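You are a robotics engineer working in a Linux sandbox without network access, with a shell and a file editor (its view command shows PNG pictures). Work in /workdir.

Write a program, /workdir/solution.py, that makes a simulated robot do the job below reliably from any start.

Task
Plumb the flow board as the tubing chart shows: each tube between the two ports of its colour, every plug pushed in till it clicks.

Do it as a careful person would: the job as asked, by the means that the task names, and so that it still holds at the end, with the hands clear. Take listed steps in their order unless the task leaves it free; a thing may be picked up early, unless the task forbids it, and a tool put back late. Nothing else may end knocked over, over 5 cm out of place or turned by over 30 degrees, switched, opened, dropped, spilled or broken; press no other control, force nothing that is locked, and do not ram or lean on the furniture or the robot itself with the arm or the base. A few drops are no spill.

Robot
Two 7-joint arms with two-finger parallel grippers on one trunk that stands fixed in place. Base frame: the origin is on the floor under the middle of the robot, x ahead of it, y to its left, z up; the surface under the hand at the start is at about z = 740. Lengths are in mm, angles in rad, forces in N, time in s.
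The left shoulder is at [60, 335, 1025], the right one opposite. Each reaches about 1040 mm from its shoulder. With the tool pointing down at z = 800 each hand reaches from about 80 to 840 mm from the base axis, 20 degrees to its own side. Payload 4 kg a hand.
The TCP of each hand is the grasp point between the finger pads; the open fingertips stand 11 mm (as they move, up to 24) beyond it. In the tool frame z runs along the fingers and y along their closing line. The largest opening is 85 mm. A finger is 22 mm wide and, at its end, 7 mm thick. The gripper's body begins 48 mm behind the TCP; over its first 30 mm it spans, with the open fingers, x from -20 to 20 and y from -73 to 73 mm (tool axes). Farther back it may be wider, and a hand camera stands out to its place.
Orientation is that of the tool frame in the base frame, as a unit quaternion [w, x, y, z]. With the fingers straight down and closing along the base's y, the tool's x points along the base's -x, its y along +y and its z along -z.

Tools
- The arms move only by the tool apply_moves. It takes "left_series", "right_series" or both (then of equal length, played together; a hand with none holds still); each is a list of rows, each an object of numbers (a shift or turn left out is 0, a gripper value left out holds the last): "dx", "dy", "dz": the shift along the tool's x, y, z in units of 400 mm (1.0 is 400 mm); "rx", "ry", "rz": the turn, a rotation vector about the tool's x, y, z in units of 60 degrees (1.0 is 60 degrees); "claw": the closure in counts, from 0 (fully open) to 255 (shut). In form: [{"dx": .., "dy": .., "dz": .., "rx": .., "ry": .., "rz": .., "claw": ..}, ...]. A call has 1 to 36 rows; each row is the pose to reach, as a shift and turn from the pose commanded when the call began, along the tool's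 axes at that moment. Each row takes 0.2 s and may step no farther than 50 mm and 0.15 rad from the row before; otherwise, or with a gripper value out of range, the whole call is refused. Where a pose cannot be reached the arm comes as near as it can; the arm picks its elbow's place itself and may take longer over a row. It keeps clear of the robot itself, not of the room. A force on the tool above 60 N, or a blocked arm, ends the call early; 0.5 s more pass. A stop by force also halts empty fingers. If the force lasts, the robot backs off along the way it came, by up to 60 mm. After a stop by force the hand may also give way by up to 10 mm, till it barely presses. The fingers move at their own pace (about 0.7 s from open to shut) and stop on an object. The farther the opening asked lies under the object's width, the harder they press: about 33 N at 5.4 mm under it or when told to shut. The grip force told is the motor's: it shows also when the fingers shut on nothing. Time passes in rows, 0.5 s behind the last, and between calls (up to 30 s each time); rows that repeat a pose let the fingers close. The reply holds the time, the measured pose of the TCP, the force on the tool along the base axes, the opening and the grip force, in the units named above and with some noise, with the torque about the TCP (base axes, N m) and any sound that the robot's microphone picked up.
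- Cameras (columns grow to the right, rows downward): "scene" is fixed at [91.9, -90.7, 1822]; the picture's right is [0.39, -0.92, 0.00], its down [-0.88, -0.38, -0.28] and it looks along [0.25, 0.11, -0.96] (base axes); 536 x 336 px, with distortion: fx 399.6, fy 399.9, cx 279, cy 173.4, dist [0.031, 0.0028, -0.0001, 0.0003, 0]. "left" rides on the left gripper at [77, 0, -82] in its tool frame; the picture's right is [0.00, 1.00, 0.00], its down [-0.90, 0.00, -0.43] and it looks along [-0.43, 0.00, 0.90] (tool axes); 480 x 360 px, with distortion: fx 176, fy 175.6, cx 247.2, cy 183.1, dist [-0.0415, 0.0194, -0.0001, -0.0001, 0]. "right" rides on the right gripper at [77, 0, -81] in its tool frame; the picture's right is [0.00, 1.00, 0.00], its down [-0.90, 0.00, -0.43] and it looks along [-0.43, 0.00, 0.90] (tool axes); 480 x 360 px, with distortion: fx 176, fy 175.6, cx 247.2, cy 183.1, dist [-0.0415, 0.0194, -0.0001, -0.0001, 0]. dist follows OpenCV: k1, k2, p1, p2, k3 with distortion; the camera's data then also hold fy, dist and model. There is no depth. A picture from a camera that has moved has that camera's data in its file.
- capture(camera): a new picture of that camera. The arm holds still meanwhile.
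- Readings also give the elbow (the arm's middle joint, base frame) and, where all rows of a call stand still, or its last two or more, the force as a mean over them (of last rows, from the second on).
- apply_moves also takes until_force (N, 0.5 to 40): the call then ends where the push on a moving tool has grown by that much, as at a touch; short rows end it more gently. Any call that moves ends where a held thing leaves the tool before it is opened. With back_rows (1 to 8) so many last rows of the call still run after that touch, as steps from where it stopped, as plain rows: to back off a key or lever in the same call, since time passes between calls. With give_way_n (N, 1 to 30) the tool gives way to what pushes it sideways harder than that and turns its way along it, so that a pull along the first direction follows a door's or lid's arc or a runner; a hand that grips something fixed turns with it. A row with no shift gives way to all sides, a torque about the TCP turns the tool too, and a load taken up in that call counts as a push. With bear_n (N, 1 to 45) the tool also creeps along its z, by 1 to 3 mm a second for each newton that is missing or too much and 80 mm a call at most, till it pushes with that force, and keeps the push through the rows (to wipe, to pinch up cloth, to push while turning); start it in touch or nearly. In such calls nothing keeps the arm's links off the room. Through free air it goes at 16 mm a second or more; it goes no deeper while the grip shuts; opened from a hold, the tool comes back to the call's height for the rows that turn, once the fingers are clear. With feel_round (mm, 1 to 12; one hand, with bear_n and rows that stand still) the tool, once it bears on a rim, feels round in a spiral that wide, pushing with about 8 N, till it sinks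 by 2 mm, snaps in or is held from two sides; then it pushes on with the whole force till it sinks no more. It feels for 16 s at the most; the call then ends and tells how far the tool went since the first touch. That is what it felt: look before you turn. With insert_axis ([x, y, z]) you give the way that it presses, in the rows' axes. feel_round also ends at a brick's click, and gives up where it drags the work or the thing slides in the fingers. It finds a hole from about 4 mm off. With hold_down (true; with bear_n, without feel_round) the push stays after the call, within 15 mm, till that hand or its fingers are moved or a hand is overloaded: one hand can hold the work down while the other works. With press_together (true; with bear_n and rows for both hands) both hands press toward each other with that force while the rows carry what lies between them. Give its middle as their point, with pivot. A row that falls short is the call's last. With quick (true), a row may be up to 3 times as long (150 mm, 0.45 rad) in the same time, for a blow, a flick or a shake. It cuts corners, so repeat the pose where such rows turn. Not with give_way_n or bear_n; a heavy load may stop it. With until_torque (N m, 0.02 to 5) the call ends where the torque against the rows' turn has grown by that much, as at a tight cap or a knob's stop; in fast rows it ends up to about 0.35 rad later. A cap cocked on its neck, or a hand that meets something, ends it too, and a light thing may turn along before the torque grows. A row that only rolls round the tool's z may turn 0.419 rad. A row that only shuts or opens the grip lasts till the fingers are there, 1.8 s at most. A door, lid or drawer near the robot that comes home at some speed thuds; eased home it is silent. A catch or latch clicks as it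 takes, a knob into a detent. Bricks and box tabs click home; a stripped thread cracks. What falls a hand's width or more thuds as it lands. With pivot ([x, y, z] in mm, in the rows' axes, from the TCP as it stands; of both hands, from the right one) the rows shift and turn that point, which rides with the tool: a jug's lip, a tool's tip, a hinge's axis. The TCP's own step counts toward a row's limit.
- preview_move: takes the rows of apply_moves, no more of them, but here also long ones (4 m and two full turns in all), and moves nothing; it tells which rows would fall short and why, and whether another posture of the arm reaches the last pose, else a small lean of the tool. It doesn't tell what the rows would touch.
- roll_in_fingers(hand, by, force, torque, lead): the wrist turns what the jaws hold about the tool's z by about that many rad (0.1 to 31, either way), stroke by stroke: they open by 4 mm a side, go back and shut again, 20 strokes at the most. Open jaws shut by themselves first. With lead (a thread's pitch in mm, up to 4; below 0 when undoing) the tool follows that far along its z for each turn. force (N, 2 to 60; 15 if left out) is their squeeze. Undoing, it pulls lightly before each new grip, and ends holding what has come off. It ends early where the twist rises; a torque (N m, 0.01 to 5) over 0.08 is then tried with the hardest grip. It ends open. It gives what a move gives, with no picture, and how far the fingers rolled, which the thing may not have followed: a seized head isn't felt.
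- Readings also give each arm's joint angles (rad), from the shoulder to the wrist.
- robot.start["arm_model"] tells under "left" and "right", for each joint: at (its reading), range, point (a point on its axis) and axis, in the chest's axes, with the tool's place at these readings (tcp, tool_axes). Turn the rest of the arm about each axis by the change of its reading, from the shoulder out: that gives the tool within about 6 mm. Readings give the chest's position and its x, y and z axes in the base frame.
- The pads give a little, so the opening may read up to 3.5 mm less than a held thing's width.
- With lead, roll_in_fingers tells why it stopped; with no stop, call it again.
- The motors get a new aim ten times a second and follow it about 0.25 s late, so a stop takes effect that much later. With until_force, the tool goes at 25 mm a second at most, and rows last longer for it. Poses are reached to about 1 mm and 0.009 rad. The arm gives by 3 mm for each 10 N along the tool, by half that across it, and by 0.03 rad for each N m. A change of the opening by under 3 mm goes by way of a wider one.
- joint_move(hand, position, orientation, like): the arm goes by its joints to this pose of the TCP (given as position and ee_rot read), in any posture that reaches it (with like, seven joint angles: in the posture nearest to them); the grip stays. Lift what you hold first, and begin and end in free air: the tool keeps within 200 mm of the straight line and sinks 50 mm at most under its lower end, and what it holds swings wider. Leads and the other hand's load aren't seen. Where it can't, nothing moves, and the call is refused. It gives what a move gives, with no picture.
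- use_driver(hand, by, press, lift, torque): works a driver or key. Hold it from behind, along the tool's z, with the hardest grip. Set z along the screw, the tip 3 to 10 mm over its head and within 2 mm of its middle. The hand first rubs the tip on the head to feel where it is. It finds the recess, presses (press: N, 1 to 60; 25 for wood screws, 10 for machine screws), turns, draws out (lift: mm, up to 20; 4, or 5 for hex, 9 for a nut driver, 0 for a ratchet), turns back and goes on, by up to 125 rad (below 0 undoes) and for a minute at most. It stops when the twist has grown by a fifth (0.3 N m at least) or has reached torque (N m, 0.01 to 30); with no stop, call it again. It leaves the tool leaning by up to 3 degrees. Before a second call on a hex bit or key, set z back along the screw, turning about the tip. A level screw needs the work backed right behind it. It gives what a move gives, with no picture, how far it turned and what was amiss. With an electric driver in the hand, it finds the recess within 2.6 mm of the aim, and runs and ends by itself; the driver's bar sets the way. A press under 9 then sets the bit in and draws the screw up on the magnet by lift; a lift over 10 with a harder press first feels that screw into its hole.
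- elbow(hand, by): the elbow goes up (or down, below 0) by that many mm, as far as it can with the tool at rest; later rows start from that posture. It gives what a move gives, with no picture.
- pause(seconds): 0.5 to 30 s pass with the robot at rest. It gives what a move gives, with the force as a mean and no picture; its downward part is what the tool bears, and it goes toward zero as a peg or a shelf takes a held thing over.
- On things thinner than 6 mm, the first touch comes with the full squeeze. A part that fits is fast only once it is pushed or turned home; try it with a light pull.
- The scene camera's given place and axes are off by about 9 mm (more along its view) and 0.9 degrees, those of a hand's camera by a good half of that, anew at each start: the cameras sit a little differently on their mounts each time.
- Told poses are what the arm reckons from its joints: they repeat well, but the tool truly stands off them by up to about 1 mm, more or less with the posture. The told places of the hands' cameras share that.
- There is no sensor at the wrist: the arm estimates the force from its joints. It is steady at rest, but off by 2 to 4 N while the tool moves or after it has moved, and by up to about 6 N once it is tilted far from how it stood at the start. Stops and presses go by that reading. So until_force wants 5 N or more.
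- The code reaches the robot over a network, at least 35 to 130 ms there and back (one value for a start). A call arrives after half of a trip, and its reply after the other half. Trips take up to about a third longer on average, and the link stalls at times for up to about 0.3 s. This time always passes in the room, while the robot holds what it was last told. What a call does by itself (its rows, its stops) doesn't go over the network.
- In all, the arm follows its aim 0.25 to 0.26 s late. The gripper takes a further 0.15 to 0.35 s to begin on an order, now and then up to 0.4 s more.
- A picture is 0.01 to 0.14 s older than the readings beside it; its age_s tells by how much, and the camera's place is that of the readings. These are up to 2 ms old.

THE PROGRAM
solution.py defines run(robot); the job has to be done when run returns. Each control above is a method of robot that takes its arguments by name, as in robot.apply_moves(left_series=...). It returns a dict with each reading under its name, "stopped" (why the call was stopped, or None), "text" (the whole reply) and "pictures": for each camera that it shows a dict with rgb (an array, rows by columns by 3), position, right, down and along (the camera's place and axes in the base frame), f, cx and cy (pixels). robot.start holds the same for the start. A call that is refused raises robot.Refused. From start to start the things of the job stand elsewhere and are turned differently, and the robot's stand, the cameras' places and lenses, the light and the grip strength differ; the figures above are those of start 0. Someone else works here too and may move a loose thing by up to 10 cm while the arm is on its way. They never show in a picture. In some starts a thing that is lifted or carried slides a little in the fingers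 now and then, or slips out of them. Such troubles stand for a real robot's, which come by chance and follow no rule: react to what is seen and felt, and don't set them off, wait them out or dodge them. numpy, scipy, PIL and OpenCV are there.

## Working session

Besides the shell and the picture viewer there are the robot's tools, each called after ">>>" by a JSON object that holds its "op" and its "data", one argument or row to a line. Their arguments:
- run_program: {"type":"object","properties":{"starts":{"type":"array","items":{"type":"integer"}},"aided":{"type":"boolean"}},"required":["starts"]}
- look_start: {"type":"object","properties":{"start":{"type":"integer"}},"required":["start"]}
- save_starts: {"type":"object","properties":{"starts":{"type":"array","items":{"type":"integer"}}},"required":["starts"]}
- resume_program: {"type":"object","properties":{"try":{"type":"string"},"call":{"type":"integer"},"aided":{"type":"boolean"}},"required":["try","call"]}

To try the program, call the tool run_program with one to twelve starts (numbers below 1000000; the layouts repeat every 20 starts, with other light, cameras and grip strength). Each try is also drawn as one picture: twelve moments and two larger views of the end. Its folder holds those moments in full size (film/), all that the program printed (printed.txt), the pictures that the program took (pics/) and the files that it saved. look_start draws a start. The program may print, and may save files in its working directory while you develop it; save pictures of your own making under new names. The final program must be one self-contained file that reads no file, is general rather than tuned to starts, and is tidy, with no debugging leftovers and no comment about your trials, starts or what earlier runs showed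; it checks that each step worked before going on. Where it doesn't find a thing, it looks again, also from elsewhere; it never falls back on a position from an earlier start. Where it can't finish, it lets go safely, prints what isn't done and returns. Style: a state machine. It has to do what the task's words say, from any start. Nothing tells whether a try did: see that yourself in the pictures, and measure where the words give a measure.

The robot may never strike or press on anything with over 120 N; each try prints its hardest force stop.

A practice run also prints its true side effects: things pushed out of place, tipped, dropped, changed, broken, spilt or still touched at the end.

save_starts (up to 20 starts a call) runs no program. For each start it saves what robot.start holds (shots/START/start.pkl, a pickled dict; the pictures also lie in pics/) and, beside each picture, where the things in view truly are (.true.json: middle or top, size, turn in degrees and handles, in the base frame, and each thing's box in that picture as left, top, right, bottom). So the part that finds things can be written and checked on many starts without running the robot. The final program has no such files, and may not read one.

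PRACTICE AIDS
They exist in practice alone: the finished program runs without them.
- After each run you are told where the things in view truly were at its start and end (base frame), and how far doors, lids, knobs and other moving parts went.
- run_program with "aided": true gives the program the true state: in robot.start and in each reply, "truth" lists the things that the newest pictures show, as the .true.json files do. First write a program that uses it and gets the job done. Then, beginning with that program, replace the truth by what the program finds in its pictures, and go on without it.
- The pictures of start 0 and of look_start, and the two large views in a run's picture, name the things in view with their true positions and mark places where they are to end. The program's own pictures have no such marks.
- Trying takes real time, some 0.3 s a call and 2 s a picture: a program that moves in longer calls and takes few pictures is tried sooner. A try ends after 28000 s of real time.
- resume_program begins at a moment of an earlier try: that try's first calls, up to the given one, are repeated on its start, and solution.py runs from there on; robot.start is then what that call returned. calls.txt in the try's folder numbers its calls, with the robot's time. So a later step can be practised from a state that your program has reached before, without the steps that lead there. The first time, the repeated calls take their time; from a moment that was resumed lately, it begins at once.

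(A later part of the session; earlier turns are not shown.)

>>> {"op": "run_program", "data": {
  "starts": [110,111,112,113,114,115,116,117,118,119,120,121],
  "aided": false
}}

```text
start 110: the program ran to its end; ended at 591 s after 340 calls; force stops 0; side effects: none; picture: runs/033_start110/film.png
truly, at the start (base frame, mm): red tube middle [480.0, -329.0, 743.0]; red tube plug middle [415.0, -256.0, 747.0], turned 59.0 degrees; red tube plug middle [383.0, -314.0, 747.0], turned 59.0 degrees; yellow tube middle [592.0, -266.0, 743.0]; yellow tube plug middle [580.0, -108.0, 747.0], turned 1.0 degrees; yellow tube plug middle [604.0, -423.0, 747.0], turned -179.0 degrees; blue tube middle [579.0, -497.0, 743.0]; blue tube plug middle [517.0, -421.0, 747.0], turned 57.0 degrees; blue tube plug middle [483.0, -478.0, 747.0], turned 57.0 degrees; green tube middle [502.0, 318.0, 743.0]; green tube plug middle [429.0, 383.0, 747.0], turned 66.0 degrees; green tube plug middle [404.0, 322.0, 747.0], turned 66.0 degrees; black tube middle [437.0, 220.0, 743.0]; black tube plug middle [350.0, 264.0, 747.0], turned 81.0 degrees; black tube plug middle [341.0, 199.0, 747.0], turned 81.0 degrees; flow board middle [443.0, -43.0, 762.0], turned -93.0 degrees
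truly, at the end (base frame, mm): red tube middle [459.0, 73.0, 881.0]; red tube plug middle [482.0, 96.0, 796.0], turned 91.0 degrees; red tube plug middle [414.0, 36.0, 797.0], turned -71.0 degrees; yellow tube middle [434.0, 53.0, 818.0]; yellow tube plug middle [461.0, 35.0, 797.0], turned 67.0 degrees; yellow tube plug middle [458.0, -13.0, 795.0], turned -69.0 degrees; blue tube middle [453.0, -12.0, 806.0]; blue tube plug middle [501.0, -66.0, 795.0], turned 138.0 degrees; blue tube plug middle [412.0, -10.0, 795.0], turned 64.0 degrees; green tube middle [449.0, -189.0, 873.0]; green tube plug middle [423.0, -126.0, 796.0], turned 71.0 degrees; green tube plug middle [494.0, -191.0, 795.0], turned -97.0 degrees; black tube middle [386.0, -148.0, 876.0]; black tube plug middle [373.0, -79.0, 795.0], turned 71.0 degrees; black tube plug middle [420.0, -172.0, 795.0], turned -99.0 degrees; flow board middle [443.0, -43.0, 762.0], turned -93.0 degrees
All tubes are plumbed as the chart shows.

start 111: the program ran to its end; ended at 510 s after 300 calls; force stops 0; side effects: none; picture: runs/033_start111/film.png
truly, at the start (base frame, mm): red tube middle [403.0, -228.0, 743.0]; red tube plug middle [307.0, -206.0, 747.0], turned 95.0 degrees; red tube plug middle [316.0, -272.0, 747.0], turned 95.0 degrees; yellow tube middle [512.0, -303.0, 743.0]; yellow tube plug middle [511.0, -145.0, 747.0], turned -3.0 degrees; yellow tube plug middle [506.0, -460.0, 747.0], turned -8.0 degrees; blue tube middle [432.0, -382.0, 743.0]; blue tube plug middle [336.0, -359.0, 747.0], turned 95.0 degrees; blue tube plug middle [345.0, -425.0, 747.0], turned 93.0 degrees; green tube middle [456.0, 338.0, 743.0]; green tube plug middle [373.0, 389.0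, 747.0], turned 76.0 degrees; green tube plug middle [359.0, 324.0, 747.0], turned 76.0 degrees; black tube middle [379.0, 225.0, 743.0]; black tube plug middle [291.0, 267.0, 747.0], turned 83.0 degrees; black tube plug middle [284.0, 201.0, 747.0], turned 83.0 degrees; flow board middle [365.0, -4.0, 762.0], turned -88.0 degrees
truly, at the end (base frame, mm): red tube middle [361.0, 123.0, 880.0]; red tube plug middle [391.0, 137.0, 795.0], turned 92.0 degrees; red tube plug middle [330.0, 72.0, 796.0], turned -70.0 degrees; yellow tube middle [345.0, 90.0, 823.0]; yellow tube plug middle [376.0, 73.0, 795.0], turned 40.0 degrees; yellow tube plug middle [378.0, 27.0, 796.0], turned -47.0 degrees; blue tube middle [402.0, 46.0, 809.0]; blue tube plug middle [332.0, 26.0, 796.0], turned 100.0 degrees; blue tube plug middle [426.0, -22.0, 796.0], turned -69.0 degrees; green tube middle [355.0, -160.0, 842.0]; green tube plug middle [429.0, -147.0, 795.0], turned -53.0 degrees; green tube plug middle [353.0, -89.0, 795.0], turned 70.0 degrees; black tube middle [295.0, -130.0, 850.0]; black tube plug middle [298.0, -46.0, 795.0], turned 71.0 degrees; black tube plug middle [354.0, -134.0, 795.0], turned -102.0 degrees; flow board middle [365.0, -4.0, 762.0], turned -88.0 degrees
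All tubes are plumbed as the chart shows.

start 112: the program ran to its end; ended at 542 s after 321 calls; force stops 0; side effects: none; picture: runs/033_start112/film.png
truly, at the start (base frame, mm): red tube middle [535.0, -188.0, 743.0]; red tube plug middle [437.0, -179.0, 747.0], turned 103.0 degrees; red tube plug middle [454.0, -243.0, 747.0], turned 103.0 degrees; yellow tube middle [579.0, -250.0, 743.0]; yellow tube plug middle [627.0, -100.0, 747.0], turned -21.0 degrees; yellow tube plug middle [532.0, -401.0, 747.0], turned 156.0 degrees; blue tube middle [637.0, -306.0, 745.0]; blue tube plug middle [550.0, -267.0, 747.0], turned 84.0 degrees; blue tube plug middle [541.0, -321.0, 748.0], turned 169.0 degrees; green tube middle [640.0, 383.0, 743.0]; green tube plug middle [572.0, 453.0, 747.0], turned 62.0 degrees; green tube plug middle [543.0, 394.0, 747.0], turned 62.0 degrees; black tube middle [520.0, 263.0, 743.0]; black tube plug middle [448.0, 330.0, 747.0], turned 64.0 degrees; black tube plug middle [422.0, 269.0, 747.0], turned 65.0 degrees; flow board middle [479.0, 36.0, 762.0], turned -87.0 degrees
truly, at the end (base frame, mm): red tube middle [471.0, 165.0, 879.0]; red tube plug middle [502.0, 178.0, 795.0], turned 94.0 degrees; red tube plug middle [443.0, 111.0, 796.0], turned -69.0 degrees; yellow tube middle [459.0, 129.0, 818.0]; yellow tube plug middle [488.0, 114.0, 795.0], turned 71.0 degrees; yellow tube plug middle [491.0, 68.0, 796.0], turned -72.0 degrees; blue tube middle [458.0, 21.0, 809.0]; blue tube plug middle [541.0, 19.0, 796.0], turned -140.0 degrees; blue tube plug middle [445.0, 65.0, 795.0], turned 68.0 degrees; green tube middle [474.0, -121.0, 847.0]; green tube plug middle [546.0, -106.0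, 795.0], turned -51.0 degrees; green tube plug middle [469.0, -50.0, 795.0], turned 70.0 degrees; black tube middle [413.0, -89.0, 856.0]; black tube plug middle [413.0, -7.0, 795.0], turned 71.0 degrees; black tube plug middle [471.0, -94.0, 795.0], turned -94.0 degrees; flow board middle [479.0, 36.0, 762.0], turned -87.0 degrees
All tubes are plumbed as the chart shows.

start 113: the program ran to its end; ended at 565 s after 340 calls; force stops 0; side effects: none; picture: runs/033_start113/film.png
truly, at the start (base frame, mm): red tube middle [456.0, -226.0, 743.0]; red tube plug middle [360.0, -213.0, 747.0], turned 100.0 degrees; red tube plug middle [373.0, -277.0, 747.0], turned 100.0 degrees; yellow tube middle [531.0, -251.0, 743.0]; yellow tube plug middle [516.0, -94.0, 747.0], turned 2.0 degrees; yellow tube plug middle [545.0, -408.0, 747.0], turned -178.0 degrees; blue tube middle [387.0, -399.0, 743.0]; blue tube plug middle [294.0, -369.0, 747.0], turned 90.0 degrees; blue tube plug middle [296.0, -435.0, 747.0], turned 90.0 degrees; green tube middle [388.0, 348.0, 742.0]; black tube middle [517.0, 313.0, 743.0]; black tube plug middle [420.0, 302.0, 747.0], turned 114.0 degrees; black tube plug middle [449.0, 243.0, 747.0], turned 114.0 degrees; tubing chart middle [690.0, -28.0, 873.0], turned -90.0 degrees; flow board middle [381.0, -6.0, 762.0], turned -93.0 degrees
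truly, at the end (base frame, mm): red tube middle [393.0, 113.0, 881.0]; red tube plug middle [418.0, 132.0, 795.0], turned 91.0 degrees; red tube plug middle [352.0, 72.0, 796.0], turned -69.0 degrees; yellow tube middle [383.0, 7.0, 850.0]; yellow tube plug middle [398.0, 70.0, 795.0], turned 75.0 degrees; yellow tube plug middle [396.0, 24.0, 795.0], turned -75.0 degrees; blue tube middle [422.0, 39.0, 811.0]; blue tube plug middle [350.0, 26.0, 795.0], turned 95.0 degrees; blue tube plug middle [440.0, -29.0, 795.0], turned -69.0 degrees; green tube middle [392.0, -145.0, 877.0]; green tube plug middle [362.0, -91.0, 795.0], turned 71.0 degrees; green tube plug middle [434.0, -154.0, 795.0], turned -94.0 degrees; black tube middle [289.0, -119.0, 837.0]; black tube plug middle [360.0, -135.0, 795.0], turned -55.0 degrees; black tube plug middle [311.0, -43.0, 795.0], turned 71.0 degrees; flow board middle [381.0, -6.0, 762.0], turned -93.0 degrees
pick_up (yellow): the plug slipped from the right hand
All tubes are plumbed as the chart shows.

start 114: the program ran to its end; ended at 549 s after 307 calls; force stops 0; side effects: none; picture: runs/033_start114/film.png
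truly, at the start (base frame, mm): red tube middle [329.0, -314.0, 742.0]; red tube plug middle [243.0, -271.0, 747.0], turned 83.0 degrees; red tube plug middle [235.0, -336.0, 747.0], turned 83.0 degrees; yellow tube middle [498.0, -268.0, 743.0]; yellow tube plug middle [491.0, -110.0, 747.0], turned -3.0 degrees; yellow tube plug middle [504.0, -426.0, 747.0], turned -89.0 degrees; blue tube middle [491.0, -329.0, 744.0]; blue tube plug middle [397.0, -304.0, 747.0], turned -92.0 degrees; blue tube plug middle [402.0, -370.0, 747.0], turned -72.0 degrees; green tube middle [425.0, 362.0, 743.0]; green tube plug middle [328.0, 365.0, 747.0], turned 106.0 degrees; green tube plug middle [348.0, 302.0, 747.0], turned 106.0 degrees; black tube middle [400.0, 224.0, 743.0]; black tube plug middle [306.0, 249.0, 747.0], turned 93.0 degrees; black tube plug middle [311.0, 183.0, 747.0], turned 93.0 degrees; tubing chart middle [646.0, -66.0, 873.0], turned -92.0 degrees
truly, at the end (base frame, mm): red tube middle [365.0, 67.0, 879.0]; red tube plug middle [394.0, 77.0, 795.0], turned 93.0 degrees; red tube plug middle [329.0, 15.0, 795.0], turned -70.0 degrees; yellow tube middle [332.0, 8.0, 821.0]; yellow tube plug middle [375.0, 14.0, 795.0], turned 70.0 degrees; yellow tube plug middle [374.0, -32.0, 795.0], turned -101.0 degrees; blue tube middle [398.0, -22.0, 805.0]; blue tube plug middle [328.0, -31.0, 795.0], turned 82.0 degrees; blue tube plug middle [420.0, -84.0, 795.0], turned -70.0 degrees; green tube middle [372.0, -210.0, 872.0]; green tube plug middle [343.0, -147.0, 795.0], turned 70.0 degrees; green tube plug middle [417.0, -209.0, 795.0], turned -94.0 degrees; black tube middle [307.0, -169.0, 876.0]; black tube plug middle [291.0, -101.0, 795.0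], turned 71.0 degrees; black tube plug middle [342.0, -192.0, 795.0], turned -96.0 degrees; flow board middle [360.0, -62.0, 762.0], turned -91.0 degrees
All tubes are plumbed as the chart shows.

start 115: the program ran to its end; ended at 1133 s after 626 calls; force stops 0; side effects: none; picture: runs/033_start115/film.png
truly, at the start (base frame, mm): red tube middle [397.0, -241.0, 743.0]; red tube plug middle [317.0, -185.0, 747.0], turned 73.0 degrees; red tube plug middle [300.0, -248.0, 747.0], turned 73.0 degrees; yellow tube middle [477.0, -224.0, 743.0]; yellow tube plug middle [469.0, -67.0, 747.0], turned 0.0 degrees; yellow tube plug middle [486.0, -382.0, 747.0], turned 180.0 degrees; blue tube middle [339.0, -398.0, 743.0]; blue tube plug middle [271.0, -328.0, 747.0], turned 62.0 degrees; green tube middle [421.0, 352.0, 743.0]; green tube plug middle [361.0, 429.0, 747.0], turned 56.0 degrees; green tube plug middle [326.0, 373.0, 747.0], turned 56.0 degrees; black tube middle [342.0, 295.0, 743.0]; black tube plug middle [253.0, 335.0, 747.0], turned 83.0 degrees; black tube plug middle [247.0, 270.0, 747.0], turned 83.0 degrees; flow board middle [321.0, 52.0, 762.0], turned -93.0 degrees; tubing chart middle [674.0, 48.0, 873.0], turned -104.0 degrees
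truly, at the end (base frame, mm): red tube middle [327.0, 169.0, 881.0]; red tube plug middle [356.0, 184.0, 795.0], turned 88.0 degrees; red tube plug middle [289.0, 125.0, 796.0], turned -72.0 degrees; yellow tube middle [304.0, 140.0, 822.0]; yellow tube plug middle [335.0, 122.0, 795.0], turned 58.0 degrees; yellow tube plug middle [332.0, 76.0, 796.0], turned -61.0 degrees; blue tube middle [276.0, 3.0, 799.0]; blue tube plug middle [349.0, 54.0, 768.0], turned 107.0 degrees; blue tube plug middle [343.0, 37.0, 768.0], turned 110.0 degrees; green tube middle [333.0, -89.0, 874.0]; green tube plug middle [295.0, -38.0, 796.0], turned 72.0 degrees; green tube plug middle [366.0, -103.0, 795.0], turned -112.0 degrees; black tube middle [246.0, -63.0, 867.0]; black tube plug middle [246.0, 11.0, 795.0], turned 69.0 degrees; black tube plug middle [292.0, -82.0, 795.0], turned -104.0 degrees; flow board middle [316.0, 46.0, 762.0], turned -94.0 degrees
check: no plug is to be seen in column out
plug_in (green): the plug didn't click in the port 'column out'
check: no plug is to be seen in column in, injector 4
pick_up (blue): the right hand shut to 0.0 mm, not on a plug
pick_up (blue): the left hand didn't arrive: out of reach
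recover (blue): the left hand didn't arrive: out of reach
pick_up (blue): the right hand shut to 0.0 mm, not on a plug
pick_up (blue): the left hand didn't arrive: out of reach
recover (blue): the left hand didn't arrive: out of reach
pick_up (blue): the right hand didn't arrive: out of reach
recover (blue): the right hand didn't arrive: out of reach
pick_up (blue): the right hand shut to 0.0 mm, not on a plug
Not plumbed: blue.

start 116: the program ran to its end; ended at 632 s after 363 calls; force stops 0; side effects: none; picture: runs/033_start116/film.png
truly, at the start (base frame, mm): red tube middle [517.0, -344.0, 743.0]; red tube plug middle [420.0, -350.0, 747.0], turned 111.0 degrees; red tube plug middle [446.0, -410.0, 747.0], turned 111.0 degrees; yellow tube middle [620.0, -378.0, 743.0]; yellow tube plug middle [592.0, -223.0, 747.0], turned 7.0 degrees; yellow tube plug middle [648.0, -534.0, 747.0], turned -173.0 degrees; blue tube middle [480.0, -488.0, 743.0]; blue tube plug middle [383.0, -483.0, 747.0], turned 105.0 degrees; blue tube plug middle [402.0, -546.0, 747.0], turned 105.0 degrees; green tube middle [508.0, 294.0, 743.0]; green tube plug middle [411.0, 284.0, 747.0], turned 113.0 degrees; green tube plug middle [439.0, 224.0, 747.0], turned 113.0 degrees; black tube middle [444.0, 95.0, 743.0]; black tube plug middle [387.0, 174.0, 747.0], turned 52.0 degrees; black tube plug middle [350.0, 120.0, 747.0], turned 57.0 degrees; tubing chart middle [728.0, -97.0, 873.0], turned -94.0 degrees
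truly, at the end (base frame, mm): red tube middle [479.0, 16.0, 813.0]; red tube plug middle [491.0, 28.0, 795.0], turned 79.0 degrees; red tube plug middle [425.0, -32.0, 796.0], turned -3.0 degrees; yellow tube middle [446.0, -14.0, 816.0]; yellow tube plug middle [471.0, -34.0, 795.0], turned 74.0 degrees; yellow tube plug middle [469.0, -80.0, 795.0], turned -69.0 degrees; blue tube middle [495.0, -65.0, 811.0]; blue tube plug middle [423.0, -78.0, 795.0], turned 94.0 degrees; blue tube plug middle [514.0, -133.0, 795.0], turned -70.0 degrees; green tube middle [469.0, -254.0, 875.0]; green tube plug middle [436.0, -195.0, 796.0], turned 73.0 degrees; green tube plug middle [509.0, -258.0, 795.0], turned -84.0 degrees; black tube middle [367.0, -225.0, 848.0]; black tube plug middle [434.0, -240.0, 795.0], turned -45.0 degrees; black tube plug middle [385.0, -148.0, 795.0], turned 70.0 degrees; flow board middle [455.0, -110.0, 762.0], turned -92.0 degrees
pick_up (black): the plug slipped from the left hand
pick_up (black): the plug slipped from the left hand
All tubes are plumbed as the chart shows.

start 117: the program ran to its end; ended at 579 s after 329 calls; force stops 0; side effects: none; picture: runs/033_start117/film.png
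truly, at the start (base frame, mm): red tube middle [496.0, -171.0, 744.0]; red tube plug middle [398.0, -163.0, 747.0], turned 105.0 degrees; red tube plug middle [415.0, -227.0, 747.0], turned 105.0 degrees; yellow tube middle [517.0, -213.0, 743.0]; yellow tube plug middle [521.0, -55.0, 747.0], turned 81.0 degrees; yellow tube plug middle [513.0, -371.0, 747.0], turned 176.0 degrees; blue tube middle [398.0, -337.0, 743.0]; blue tube plug middle [301.0, -329.0, 747.0], turned 103.0 degrees; blue tube plug middle [318.0, -392.0, 747.0], turned 103.0 degrees; green tube middle [472.0, 435.0, 743.0]; green tube plug middle [375.0, 450.0, 747.0], turned 99.0 degrees; green tube plug middle [388.0, 385.0, 747.0], turned 99.0 degrees; black tube middle [529.0, 323.0, 743.0]; black tube plug middle [433.0, 343.0, 747.0], turned 96.0 degrees; black tube plug middle [442.0, 278.0, 747.0], turned 96.0 degrees; flow board middle [391.0, 50.0, 762.0], turned -88.0 degrees
truly, at the end (base frame, mm): red tube middle [416.0, 178.0, 813.0]; red tube plug middle [354.0, 126.0, 795.0], turned 111.0 degrees; red tube plug middle [415.0, 191.0, 795.0], turned -147.0 degrees; yellow tube middle [371.0, 141.0, 814.0]; yellow tube plug middle [400.0, 127.0, 796.0], turned 54.0 degrees; yellow tube plug middle [403.0, 81.0, 796.0], turned -48.0 degrees; blue tube middle [428.0, 97.0, 809.0]; blue tube plug middle [356.0, 79.0, 795.0], turned 95.0 degrees; blue tube plug middle [452.0, 32.0, 796.0], turned -70.0 degrees; green tube middle [413.0, -95.0, 873.0]; green tube plug middle [379.0, -36.0, 795.0], turned 69.0 degrees; green tube plug middle [457.0, -93.0, 795.0], turned -86.0 degrees; black tube middle [349.0, -58.0, 877.0]; black tube plug middle [324.0, 7.0, 795.0], turned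 72.0 degrees; black tube plug middle [381.0, -81.0, 795.0], turned -90.0 degrees; tubing chart middle [709.0, -76.0, 873.0], turned -79.0 degrees
pick_up (red): the right hand shut to 0.0 mm, not on a plug
All tubes are plumbed as the chart shows.

start 118: the program ran to its end; ended at 795 s after 445 calls; force stops 0; side effects: none; picture: runs/033_start118/film.png
truly, at the start (base frame, mm): red tube middle [495.0, -244.0, 745.0]; red tube plug middle [399.0, -225.0, 747.0], turned 98.0 degrees; red tube plug middle [409.0, -290.0, 747.0], turned 100.0 degrees; yellow tube middle [523.0, -237.0, 743.0]; yellow tube plug middle [538.0, -80.0, 747.0], turned -8.0 degrees; yellow tube plug middle [507.0, -394.0, 747.0], turned -6.0 degrees; blue tube middle [454.0, -367.0, 742.0]; blue tube plug middle [362.0, -339.0, 747.0], turned 94.0 degrees; blue tube plug middle [369.0, -405.0, 747.0], turned 95.0 degrees; green tube middle [417.0, 403.0, 743.0]; green tube plug middle [323.0, 430.0, 747.0], turned 91.0 degrees; green tube plug middle [327.0, 364.0, 747.0], turned 91.0 degrees; black tube middle [484.0, 310.0, 743.0]; black tube plug middle [391.0, 280.0, 747.0], turned 125.0 degrees; black tube plug middle [431.0, 228.0, 747.0], turned 126.0 degrees; flow board middle [390.0, 3.0, 762.0], turned -92.0 degrees
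truly, at the end (base frame, mm): red tube middle [392.0, 131.0, 879.0]; red tube plug middle [424.0, 142.0, 795.0], turned 93.0 degrees; red tube plug middle [359.0, 82.0, 796.0], turned -70.0 degrees; yellow tube middle [375.0, 98.0, 823.0]; yellow tube plug middle [405.0, 80.0, 795.0], turned 58.0 degrees; yellow tube plug middle [404.0, 34.0, 795.0], turned -59.0 degrees; blue tube middle [432.0, 42.0, 807.0]; blue tube plug middle [358.0, 35.0, 795.0], turned 64.0 degrees; blue tube plug middle [450.0, -18.0, 795.0], turned -69.0 degrees; green tube middle [400.0, -145.0, 871.0]; green tube plug middle [373.0, -81.0, 795.0], turned 70.0 degrees; green tube plug middle [446.0, -143.0, 795.0], turned -93.0 degrees; black tube middle [382.0, -62.0, 822.0]; black tube plug middle [321.0, -35.0, 795.0], turned 51.0 degrees; black tube plug middle [372.0, -126.0, 795.0], turned -28.0 degrees; flow board middle [390.0, 3.0, 762.0], turned -92.0 degrees
plug_in (black): the plug didn't click in the port 'waste'
plug_in (black): the plug didn't click in the port 'waste'
plug_in (black): the plug slipped from the left hand
plug_in (black): the plug didn't click in the port 'cell out'
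All tubes are plumbed as the chart shows.

start 119: the program ran to its end; ended at 545 s after 324 calls; force stops 0; side effects: none; picture: runs/033_start119/film.png
truly, at the start (base frame, mm): red tube middle [458.0, -204.0, 743.0]; red tube plug middle [365.0, -174.0, 747.0], turned 90.0 degrees; red tube plug middle [367.0, -240.0, 747.0], turned 90.0 degrees; yellow tube middle [604.0, -213.0, 743.0]; yellow tube plug middle [585.0, -56.0, 747.0], turned 4.0 degrees; yellow tube plug middle [623.0, -370.0, 747.0], turned -177.0 degrees; blue tube middle [543.0, -341.0, 743.0]; blue tube plug middle [456.0, -296.0, 747.0], turned 80.0 degrees; blue tube plug middle [448.0, -361.0, 747.0], turned 80.0 degrees; green tube middle [562.0, 393.0, 743.0]; green tube plug middle [496.0, 465.0, 747.0], turned 60.0 degrees; green tube plug middle [465.0, 407.0, 747.0], turned 60.0 degrees; black tube middle [450.0, 306.0, 743.0]; black tube plug middle [360.0, 344.0, 747.0], turned 85.0 degrees; black tube plug middle [357.0, 278.0, 747.0], turned 85.0 degrees; flow board middle [458.0, 51.0, 762.0], turned -89.0 degrees
truly, at the end (base frame, mm): red tube middle [455.0, 177.0, 880.0]; red tube plug middle [486.0, 191.0, 795.0], turned 94.0 degrees; red tube plug middle [424.0, 128.0, 795.0], turned -71.0 degrees; yellow tube middle [455.0, 59.0, 842.0]; yellow tube plug middle [470.0, 128.0, 796.0], turned 38.0 degrees; yellow tube plug middle [470.0, 81.0, 796.0], turned -40.0 degrees; blue tube middle [495.0, 94.0, 808.0]; blue tube plug middle [424.0, 81.0, 795.0], turned 85.0 degrees; blue tube plug middle [518.0, 31.0, 796.0], turned -72.0 degrees; green tube middle [474.0, -96.0, 873.0]; green tube plug middle [444.0, -35.0, 795.0],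 turned 70.0 degrees; green tube plug middle [519.0, -94.0, 795.0], turned -93.0 degrees; black tube middle [410.0, -57.0, 877.0]; black tube plug middle [390.0, 10.0, 795.0], turned 71.0 degrees; black tube plug middle [444.0, -80.0, 795.0], turned -92.0 degrees; tubing chart middle [748.0, -77.0, 873.0], turned -101.0 degrees
All tubes are plumbed as the chart shows.

start 120: the program ran to its end; ended at 524 s after 316 calls; force stops 0; side effects: none; picture: runs/033_start120/film.png
truly, at the start (base frame, mm): red tube middle [447.0, -254.0, 743.0]; red tube plug middle [359.0, -200.0, 747.0], turned 69.0 degrees; red tube plug middle [364.0, -244.0, 747.0], turned 137.0 degrees; yellow tube middle [515.0, -214.0, 743.0]; yellow tube plug middle [484.0, -60.0, 747.0], turned 8.0 degrees; yellow tube plug middle [546.0, -369.0, 747.0], turned -172.0 degrees; blue tube middle [442.0, -314.0, 743.0]; blue tube plug middle [345.0, -321.0, 747.0], turned 111.0 degrees; blue tube plug middle [369.0, -378.0, 747.0], turned 109.0 degrees; green tube middle [369.0, 415.0, 743.0]; green tube plug middle [282.0, 458.0, 747.0], turned 82.0 degrees; green tube plug middle [274.0, 392.0, 747.0], turned 82.0 degrees; black tube middle [392.0, 268.0, 743.0]; black tube plug middle [318.0, 332.0, 747.0], turned 67.0 degrees; black tube plug middle [294.0, 271.0, 747.0], turned 67.0 degrees; flow board middle [330.0, 41.0, 762.0], turned -90.0 degrees
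truly, at the end (base frame, mm): red tube middle [289.0, 188.0, 823.0]; red tube plug middle [298.0, 119.0, 795.0], turned -69.0 degrees; red tube plug middle [361.0, 181.0, 795.0], turned 46.0 degrees; yellow tube middle [319.0, 133.0, 814.0]; yellow tube plug middle [344.0, 117.0, 797.0], turned 83.0 degrees; yellow tube plug middle [344.0, 71.0, 795.0], turned -70.0 degrees; blue tube middle [361.0, 92.0, 810.0]; blue tube plug middle [297.0, 72.0, 795.0], turned 102.0 degrees; blue tube plug middle [390.0, 21.0, 795.0], turned -70.0 degrees; green tube middle [343.0, -107.0, 872.0]; green tube plug middle [315.0, -44.0, 795.0], turned 70.0 degrees; green tube plug middle [390.0, -104.0, 795.0], turned -96.0 degrees; black tube middle [281.0, -66.0, 877.0]; black tube plug middle [262.0, 1.0, 795.0], turned 71.0 degrees; black tube plug middle [315.0, -89.0, 795.0], turned -94.0 degrees; flow board middle [330.0, 41.0, 762.0], turned -90.0 degrees
All tubes are plumbed as the chart shows.

start 121: the program ran to its end; ended at 545 s after 317 calls; force stops 0; side effects: none; picture: runs/033_start121/film.png
truly, at the start (base frame, mm): red tube middle [532.0, -277.0, 744.0]; red tube plug middle [441.0, -242.0, 747.0], turned -94.0 degrees; red tube plug middle [439.0, -306.0, 747.0], turned -75.0 degrees; yellow tube middle [577.0, -278.0, 744.0]; yellow tube plug middle [537.0, -125.0, 747.0], turned 15.0 degrees; yellow tube plug middle [610.0, -432.0, 747.0], turned -167.0 degrees; blue tube middle [392.0, -321.0, 742.0]; blue tube plug middle [292.0, -294.0, 747.0], turned 118.0 degrees; blue tube plug middle [328.0, -350.0, 747.0], turned 122.0 degrees; green tube middle [416.0, 403.0, 743.0]; green tube plug middle [323.0, 433.0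, 747.0], turned 90.0 degrees; green tube plug middle [326.0, 367.0, 747.0], turned 90.0 degrees; black tube middle [505.0, 244.0, 743.0]; black tube plug middle [414.0, 280.0, 747.0], turned 86.0 degrees; black tube plug middle [412.0, 214.0, 747.0], turned 86.0 degrees; tubing chart middle [731.0, 7.0, 873.0], turned -71.0 degrees
truly, at the end (base frame, mm): red tube middle [427.0, 83.0, 844.0]; red tube plug middle [420.0, 138.0, 795.0], turned 82.0 degrees; red tube plug middle [358.0, 74.0, 795.0], turned -71.0 degrees; yellow tube middle [361.0, 80.0, 820.0]; yellow tube plug middle [403.0, 74.0, 795.0], turned 79.0 degrees; yellow tube plug middle [405.0, 28.0, 795.0], turned -70.0 degrees; blue tube middle [421.0, 25.0, 807.0]; blue tube plug middle [358.0, 27.0, 795.0], turned 8.0 degrees; blue tube plug middle [452.0, -22.0, 795.0], turned -69.0 degrees; green tube middle [407.0, -153.0, 871.0]; green tube plug middle [378.0, -89.0, 795.0], turned 71.0 degrees; green tube plug middle [455.0, -147.0, 795.0], turned -95.0 degrees; black tube middle [382.0, -72.0, 801.0]; black tube plug middle [325.0, -45.0, 795.0], turned 20.0 degrees; black tube plug middle [379.0, -133.0, 795.0], turned -86.0 degrees; flow board middle [392.0, -3.0, 762.0], turned -89.0 degrees
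All tubes are plumbed as the chart shows.
```

```bash
cd /workdir; ls runs/033_start115 runs/033_start115/film; ls runs/033_start115/pics | wc -l; ls runs/033_start115/pics | head -8; head -c 1500 runs/033_start115/calls.txt; wc runs/033_start115/calls.txt
```

```text
runs/033_start115:
calls.txt
film
film.png
pics
printed.txt
solution.py

runs/033_start115/film:
00_0s.png
01_37s.png
02_76s.png
03_136s.png
04_192s.png
05_272s.png
06_380s.png
07_526s.png
08_688s.png
09_851s.png
10_1000s.png
11_1133s.png
326
000_left.json
000_left.png
000_right.json
000_right.png
000_scene.json
000_scene.png
001_scene.json
001_scene.png
1 0.1 s capture
2 0.1 s capture
3 0.1 s capture
4 1.5 s apply_moves
5 9.6 s joint_move
6 18.6 s joint_move
7 21.3 s apply_moves
8 21.4 s capture
9 23.7 s apply_moves
10 23.8 s capture
11 27.2 s apply_moves
12 27.2 s capture
13 29.0 s apply_moves
14 29.1 s capture
15 31.1 s apply_moves
16 31.1 s capture
17 33.3 s apply_moves
18 33.3 s capture
19 37.4 s apply_moves
20 40.1 s joint_move
21 42.6 s apply_moves
22 42.6 s capture
23 45.0 s apply_moves
24 45.1 s capture
25 48.5 s apply_moves
26 48.5 s capture
27 50.3 s apply_moves
28 50.4 s capture
29 52.4 s apply_moves
30 52.4 s capture
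31 54.6 s apply_moves
32 54.6 s capture
33 57.9 s apply_moves
34 61.2 s apply_moves
35 61.3 s capture
36 64.3 s apply_moves
37 65.6 s apply_moves
38 66.7 s apply_moves
39 66.7 s capture
40 66.8 s capture
41 76.4 s apply_moves
42 76.5 s capture
43 79.3 s preview_move
44 84.3 s apply_moves
45 85.1 s apply_moves
46 85.1 s capture
47 87.4 s apply_moves
48 89.2 s apply_moves
49 90.3 s apply_moves
50 94.6 s apply_moves
51 99.2 s apply_moves
52 102.7 s apply_moves
53 102.8 s capture
54 104.0 s pause
55 104.0 s capture
56 106.8 s pause
57 106.9 s capture
58 109.0 s apply_moves
59 109.1 s capture
60 114.3 s apply_moves
61 114.3 s capture
62 115.6 s apply_moves
63 116.8 s apply_moves
64 121.8 s apply_moves
65 125.0 s apply_moves
66 125.0 s capture
67 126.8 s apply_moves
68 127.7 s apply_moves
69 128.6 s apply_moves
70 129.6 s apply_moves
71 130.5 s apply_moves
72 131.5 s apply_moves
73 132.4 s apply_moves
74 1  626  2504 14177 runs/033_start115/calls.txt
```

View /workdir/runs/033_start115/film.png

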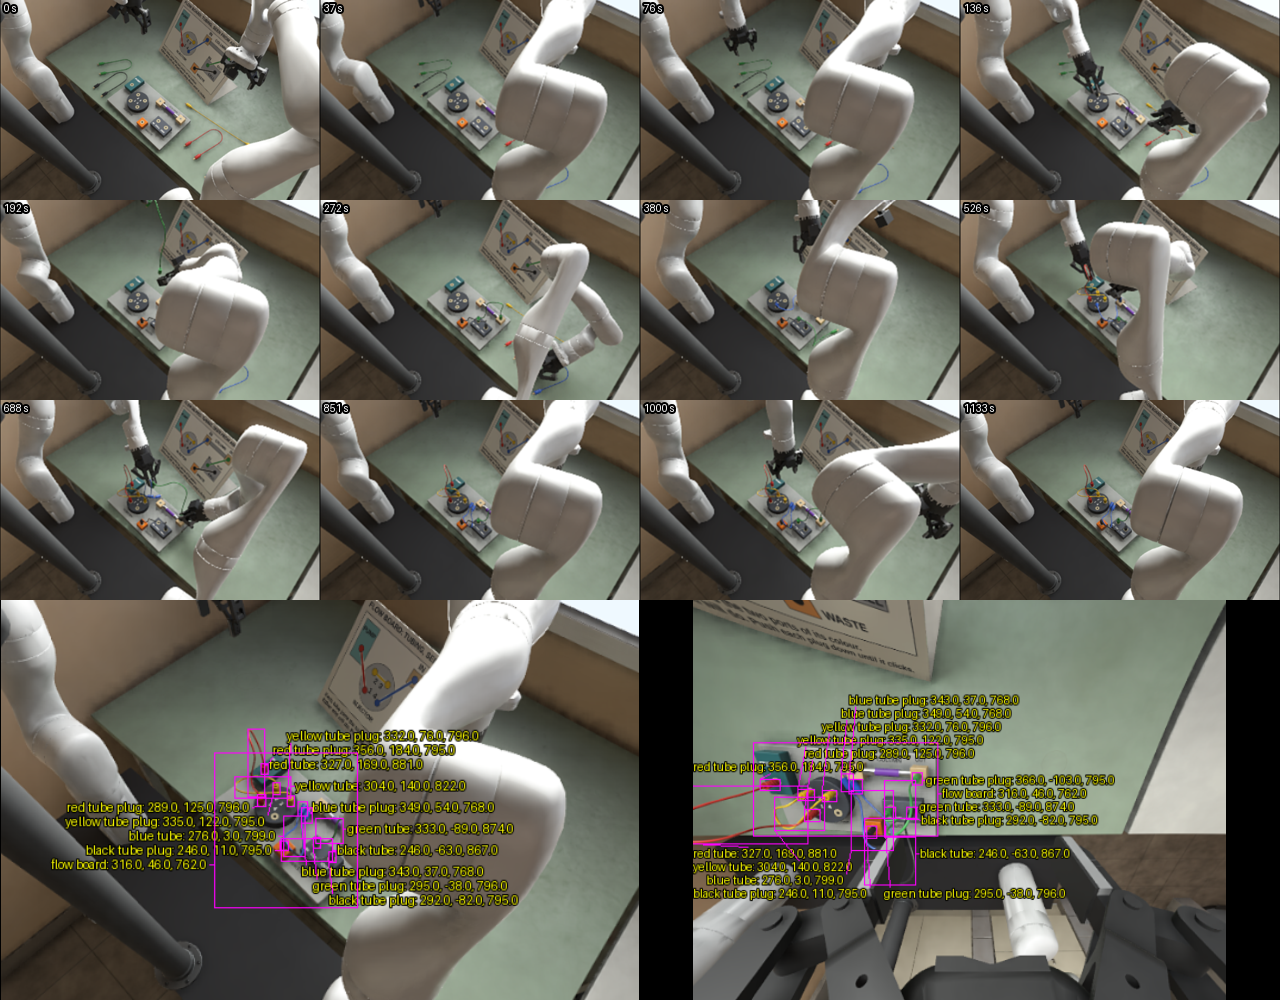

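```bash
cd /workdir && awk '$2>515 && $2<860 && $4=="capture"{printf "%s@%s ",$1,$2}' runs/033_start115/calls.txt; echo; ls runs/033_start115/pics/*.png | xargs -n1 basename | tr '\n' ' '; cat runs/033_start115/pics/001_scene.json | head -c 600
```

```text
306@525.5 322@549.0 323@549.0 325@552.2 326@552.2 328@555.2 329@555.3 331@557.7 332@557.7 335@561.0 336@561.1 345@584.2 347@585.5 349@588.4 351@589.7 353@591.9 355@595.8 360@606.6 363@613.0 364@613.0 367@619.7 388@667.0 390@668.3 392@670.6 394@673.4 399@684.0 412@703.4 426@724.0 427@724.0 429@727.9 430@728.0 432@731.0 433@731.0 435@733.5 436@733.6 439@736.3 440@736.3 442@744.6 445@753.9 448@760.8 461@783.2 462@783.3 464@791.5 467@800.6 470@808.2 484@830.1 485@830.2 487@840.5 490@846.4 494@856.9 
000_left.png 000_right.png 000_scene.png 001_scene.png 002_left.png 003_right.png 010_left.png 013_left.png 015_left.png 018_left.png 020_left.png 022_left.png 028_right.png 030_right.png 033_right.png 035_right.png 037_right.png 040_right.png 044_left.png 049_left.png 050_right.png 053_left.png 058_left.png 067_right.png 069_right.png 072_right.png 074_right.png 077_right.png 083_right.png 097_left.png 112_left.png 113_right.png 116_left.png 119_left.png 128_right.png 130_right.png 132_right.png 135_right.png 137_right.png 143_right.png 146_left.png 147_right.png 151_right.png 164_left.png 179_left.png 180_right.png 183_right.png 187_right.png 195_left.png 197_left.png 200_left.png 202_left.png 204_left.png 210_right.png 224_left.png 239_left.png 240_right.png 242_right.png 245_right.png 253_left.png 255_left.png 257_left.png 259_left.png 262_left.png 264_left.png 266_left.png 268_left.png 271_left.png 276_right.png 289_left.png 305_left.png 306_right.png 308_right.png 312_right.png 320_left.png 322_left.png 324_left.png 326_left.png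 328_left.png 331_left.png 336_right.png 349_left.png 365_left.png 366_right.png 368_left.png 369_right.png 372_left.png 373_right.png 375_left.png 376_right.png 379_left.png 380_right.png 389_right.png 392_right.png 394_right.png 396_right.png 398_right.png 400_right.png 405_right.png 408_left.png 409_right.png 413_right.png 435_right.png 437_right.png 439_right.png 441_right.png 446_right.png 460_left.png 474_left.png 475_right.png 478_left.png 479_right.png 481_left.png 482_right.png 484_left.png 485_right.png 488_left.png 489_right.png 491_left.png 494_right.png 497_right.png 511_left.png 512_right.png 514_left.png 517_left.png 521_left.png 535_left.png 536_right.png 538_left.png 541_left.png 546_left.png 549_left.png 553_left.png 554_right.png 556_right.png 559_right.png 574_left.png 575_right.png 577_right.png 580_right.png 583_right.png 588_right.png 592_left.png 593_right.png 595_right.png 598_right.png 602_right.png 605_left.png 606_right.png 608_left.png 612_left.png 626_left.png 627_right.png 629_right.png 634_right.png 640_right.png 643_right.png 658_left.png 659_right.png 661_right.png 664_right.png 678_left.png 679_right.png {"position": [-25.6, -352.5, 1684.3], "right": [0.6696, -0.7427, 0.0], "down": [-0.6277, -0.5659, -0.5345], "along": [0.397, 0.3579, -0.8451], "f": 390.5, "cx": 279.0, "cy": 173.4, "fy": 390.9, "dist": [0.031, 0.0028, -0.0001, 0.0003, 0], "model": "radial", "age_s": 0.087}
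```

```bash
cd /workdir && cat > dev/fp.py <<'E'
import sys,cv2,glob,numpy as np
# fp.py run cols n...   (pictures of a final build)
ims=[]
for n in sys.argv[3:]:
    f=glob.glob(f'runs/{sys.argv[1]}/pics/{int(n):03d}_*.png')[0]; im=cv2.resize(cv2.imread(f),(480,360)); cv2.putText(im,f.split('/')[-1],(4,14),0,0.5,(0,0,255),1); ims.append(im)
c=int(sys.argv[2]); ims+=[ims[0]*0]*(-len(ims)%c)
cv2.imwrite('v/a.png',np.vstack([np.hstack(ims[k:k+c]) for k in range(0,len(ims),c)]))
E
python dev/fp.py 033_start115 4 180 210 240 242 245 276 306 308 366 405 413 446
```

```text
(no output)
```

View /workdir/v/a.png

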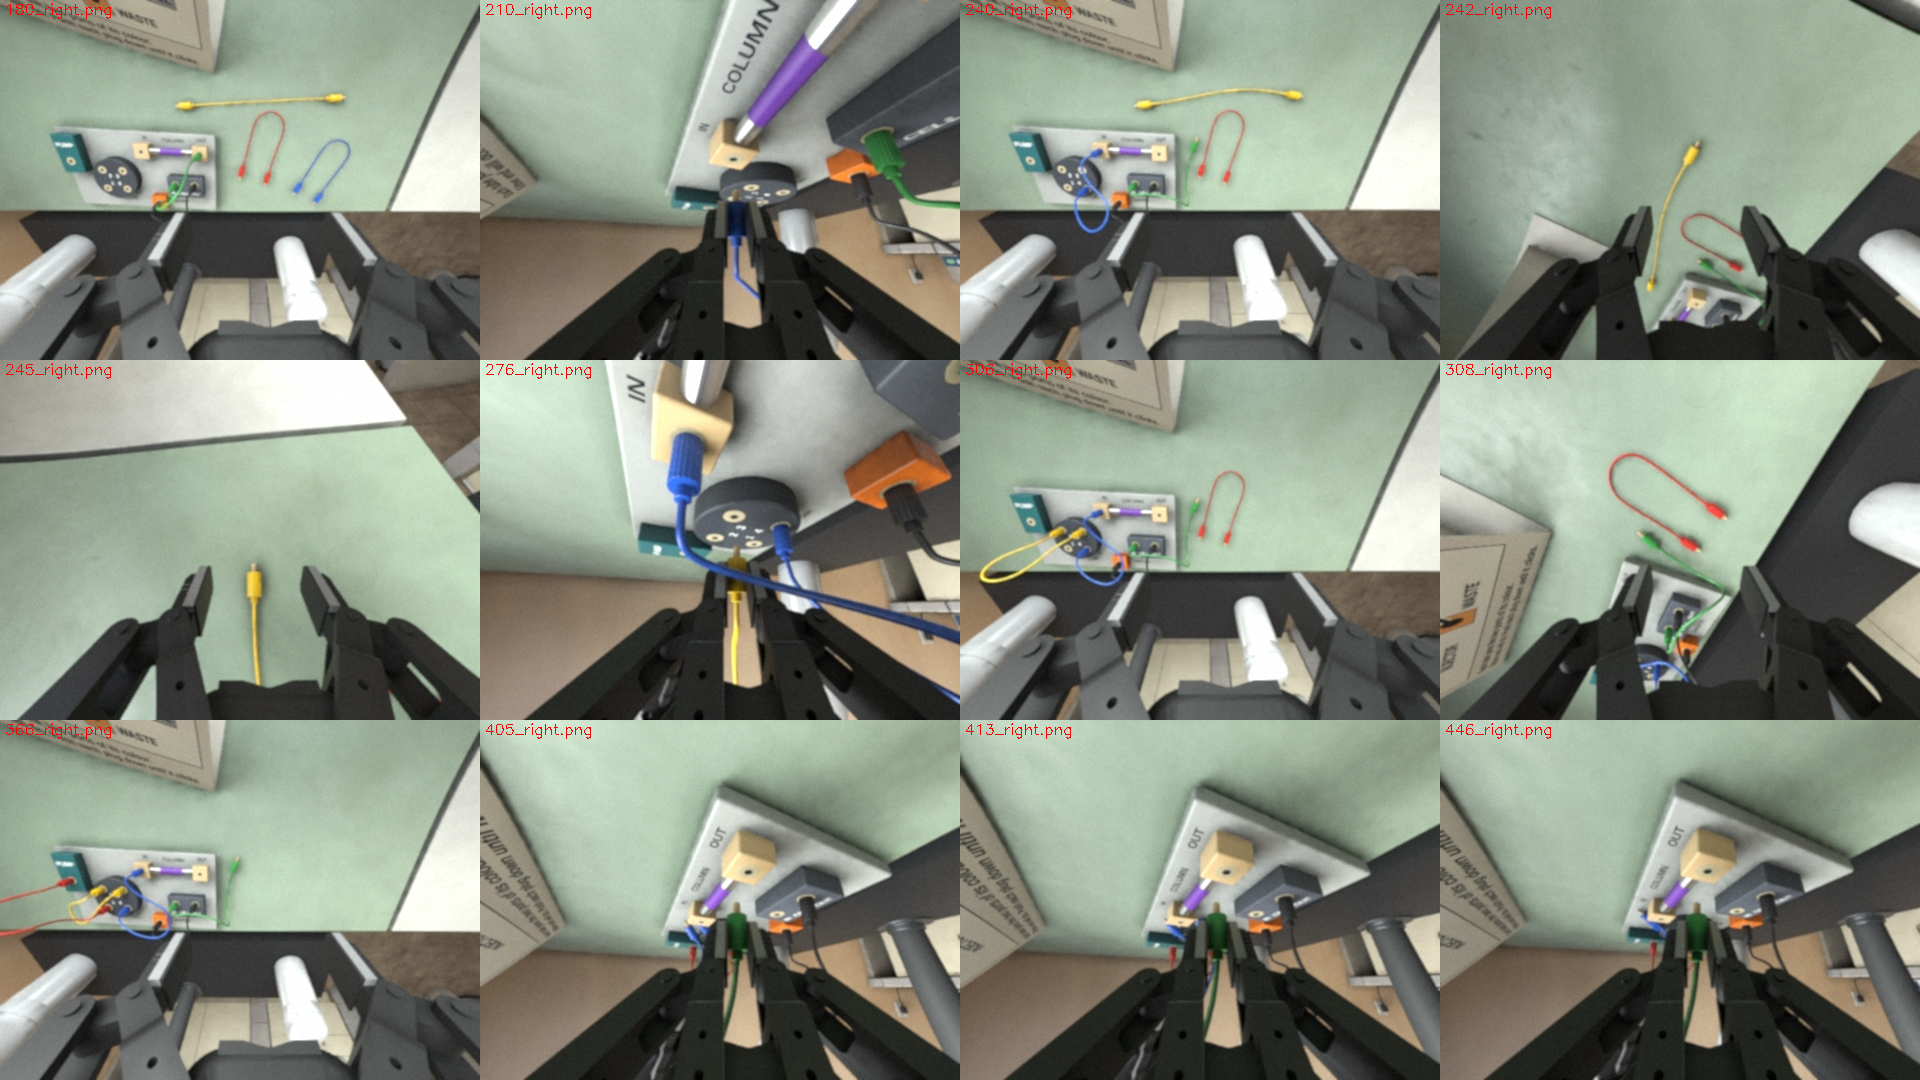

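```bash
cd /workdir && python dev/fp.py 033_start115 3 143 151 164 179 183 187 204 224 239; sed -n 150,215p runs/033_start115/calls.txt | tr '\n' ';'
```

```text
150 253.6 s capture;151 253.6 s capture;152 257.9 s apply_moves;153 257.9 s capture;154 260.6 s preview_move;155 265.8 s apply_moves;156 267.3 s apply_moves;157 267.4 s capture;158 269.6 s apply_moves;159 271.3 s apply_moves;160 272.4 s apply_moves;161 277.0 s apply_moves;162 281.8 s apply_moves;163 285.4 s apply_moves;164 285.4 s capture;165 286.7 s pause;166 286.7 s capture;167 289.5 s pause;168 289.5 s capture;169 291.7 s apply_moves;170 291.7 s capture;171 295.7 s apply_moves;172 295.8 s capture;173 297.2 s apply_moves;174 298.6 s apply_moves;175 303.6 s apply_moves;176 307.6 s apply_moves;177 307.6 s capture;178 309.4 s apply_moves;179 310.3 s apply_moves;180 311.2 s apply_moves;181 312.2 s apply_moves;182 313.1 s apply_moves;183 314.1 s apply_moves;184 315.0 s apply_moves;185 315.9 s apply_moves;186 316.7 s apply_moves;187 318.6 s apply_moves;188 320.7 s apply_moves;189 325.2 s apply_moves;190 325.3 s capture;191 327.1 s apply_moves;192 328.0 s apply_moves;193 328.9 s apply_moves;194 329.9 s apply_moves;195 330.8 s apply_moves;196 331.8 s apply_moves;197 332.7 s apply_moves;198 333.4 s apply_moves;199 335.2 s apply_moves;200 337.3 s apply_moves;201 340.2 s apply_moves;202 342.4 s joint_move;203 344.1 s apply_moves;204 344.1 s capture;205 344.2 s capture;206 351.5 s apply_moves;207 351.5 s capture;208 354.1 s preview_move;209 357.0 s apply_moves;210 357.1 s capture;211 359.7 s apply_moves;212 361.4 s apply_moves;213 362.6 s apply_moves;214 366.7 s apply_moves;215 371.5 s apply_moves;
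```

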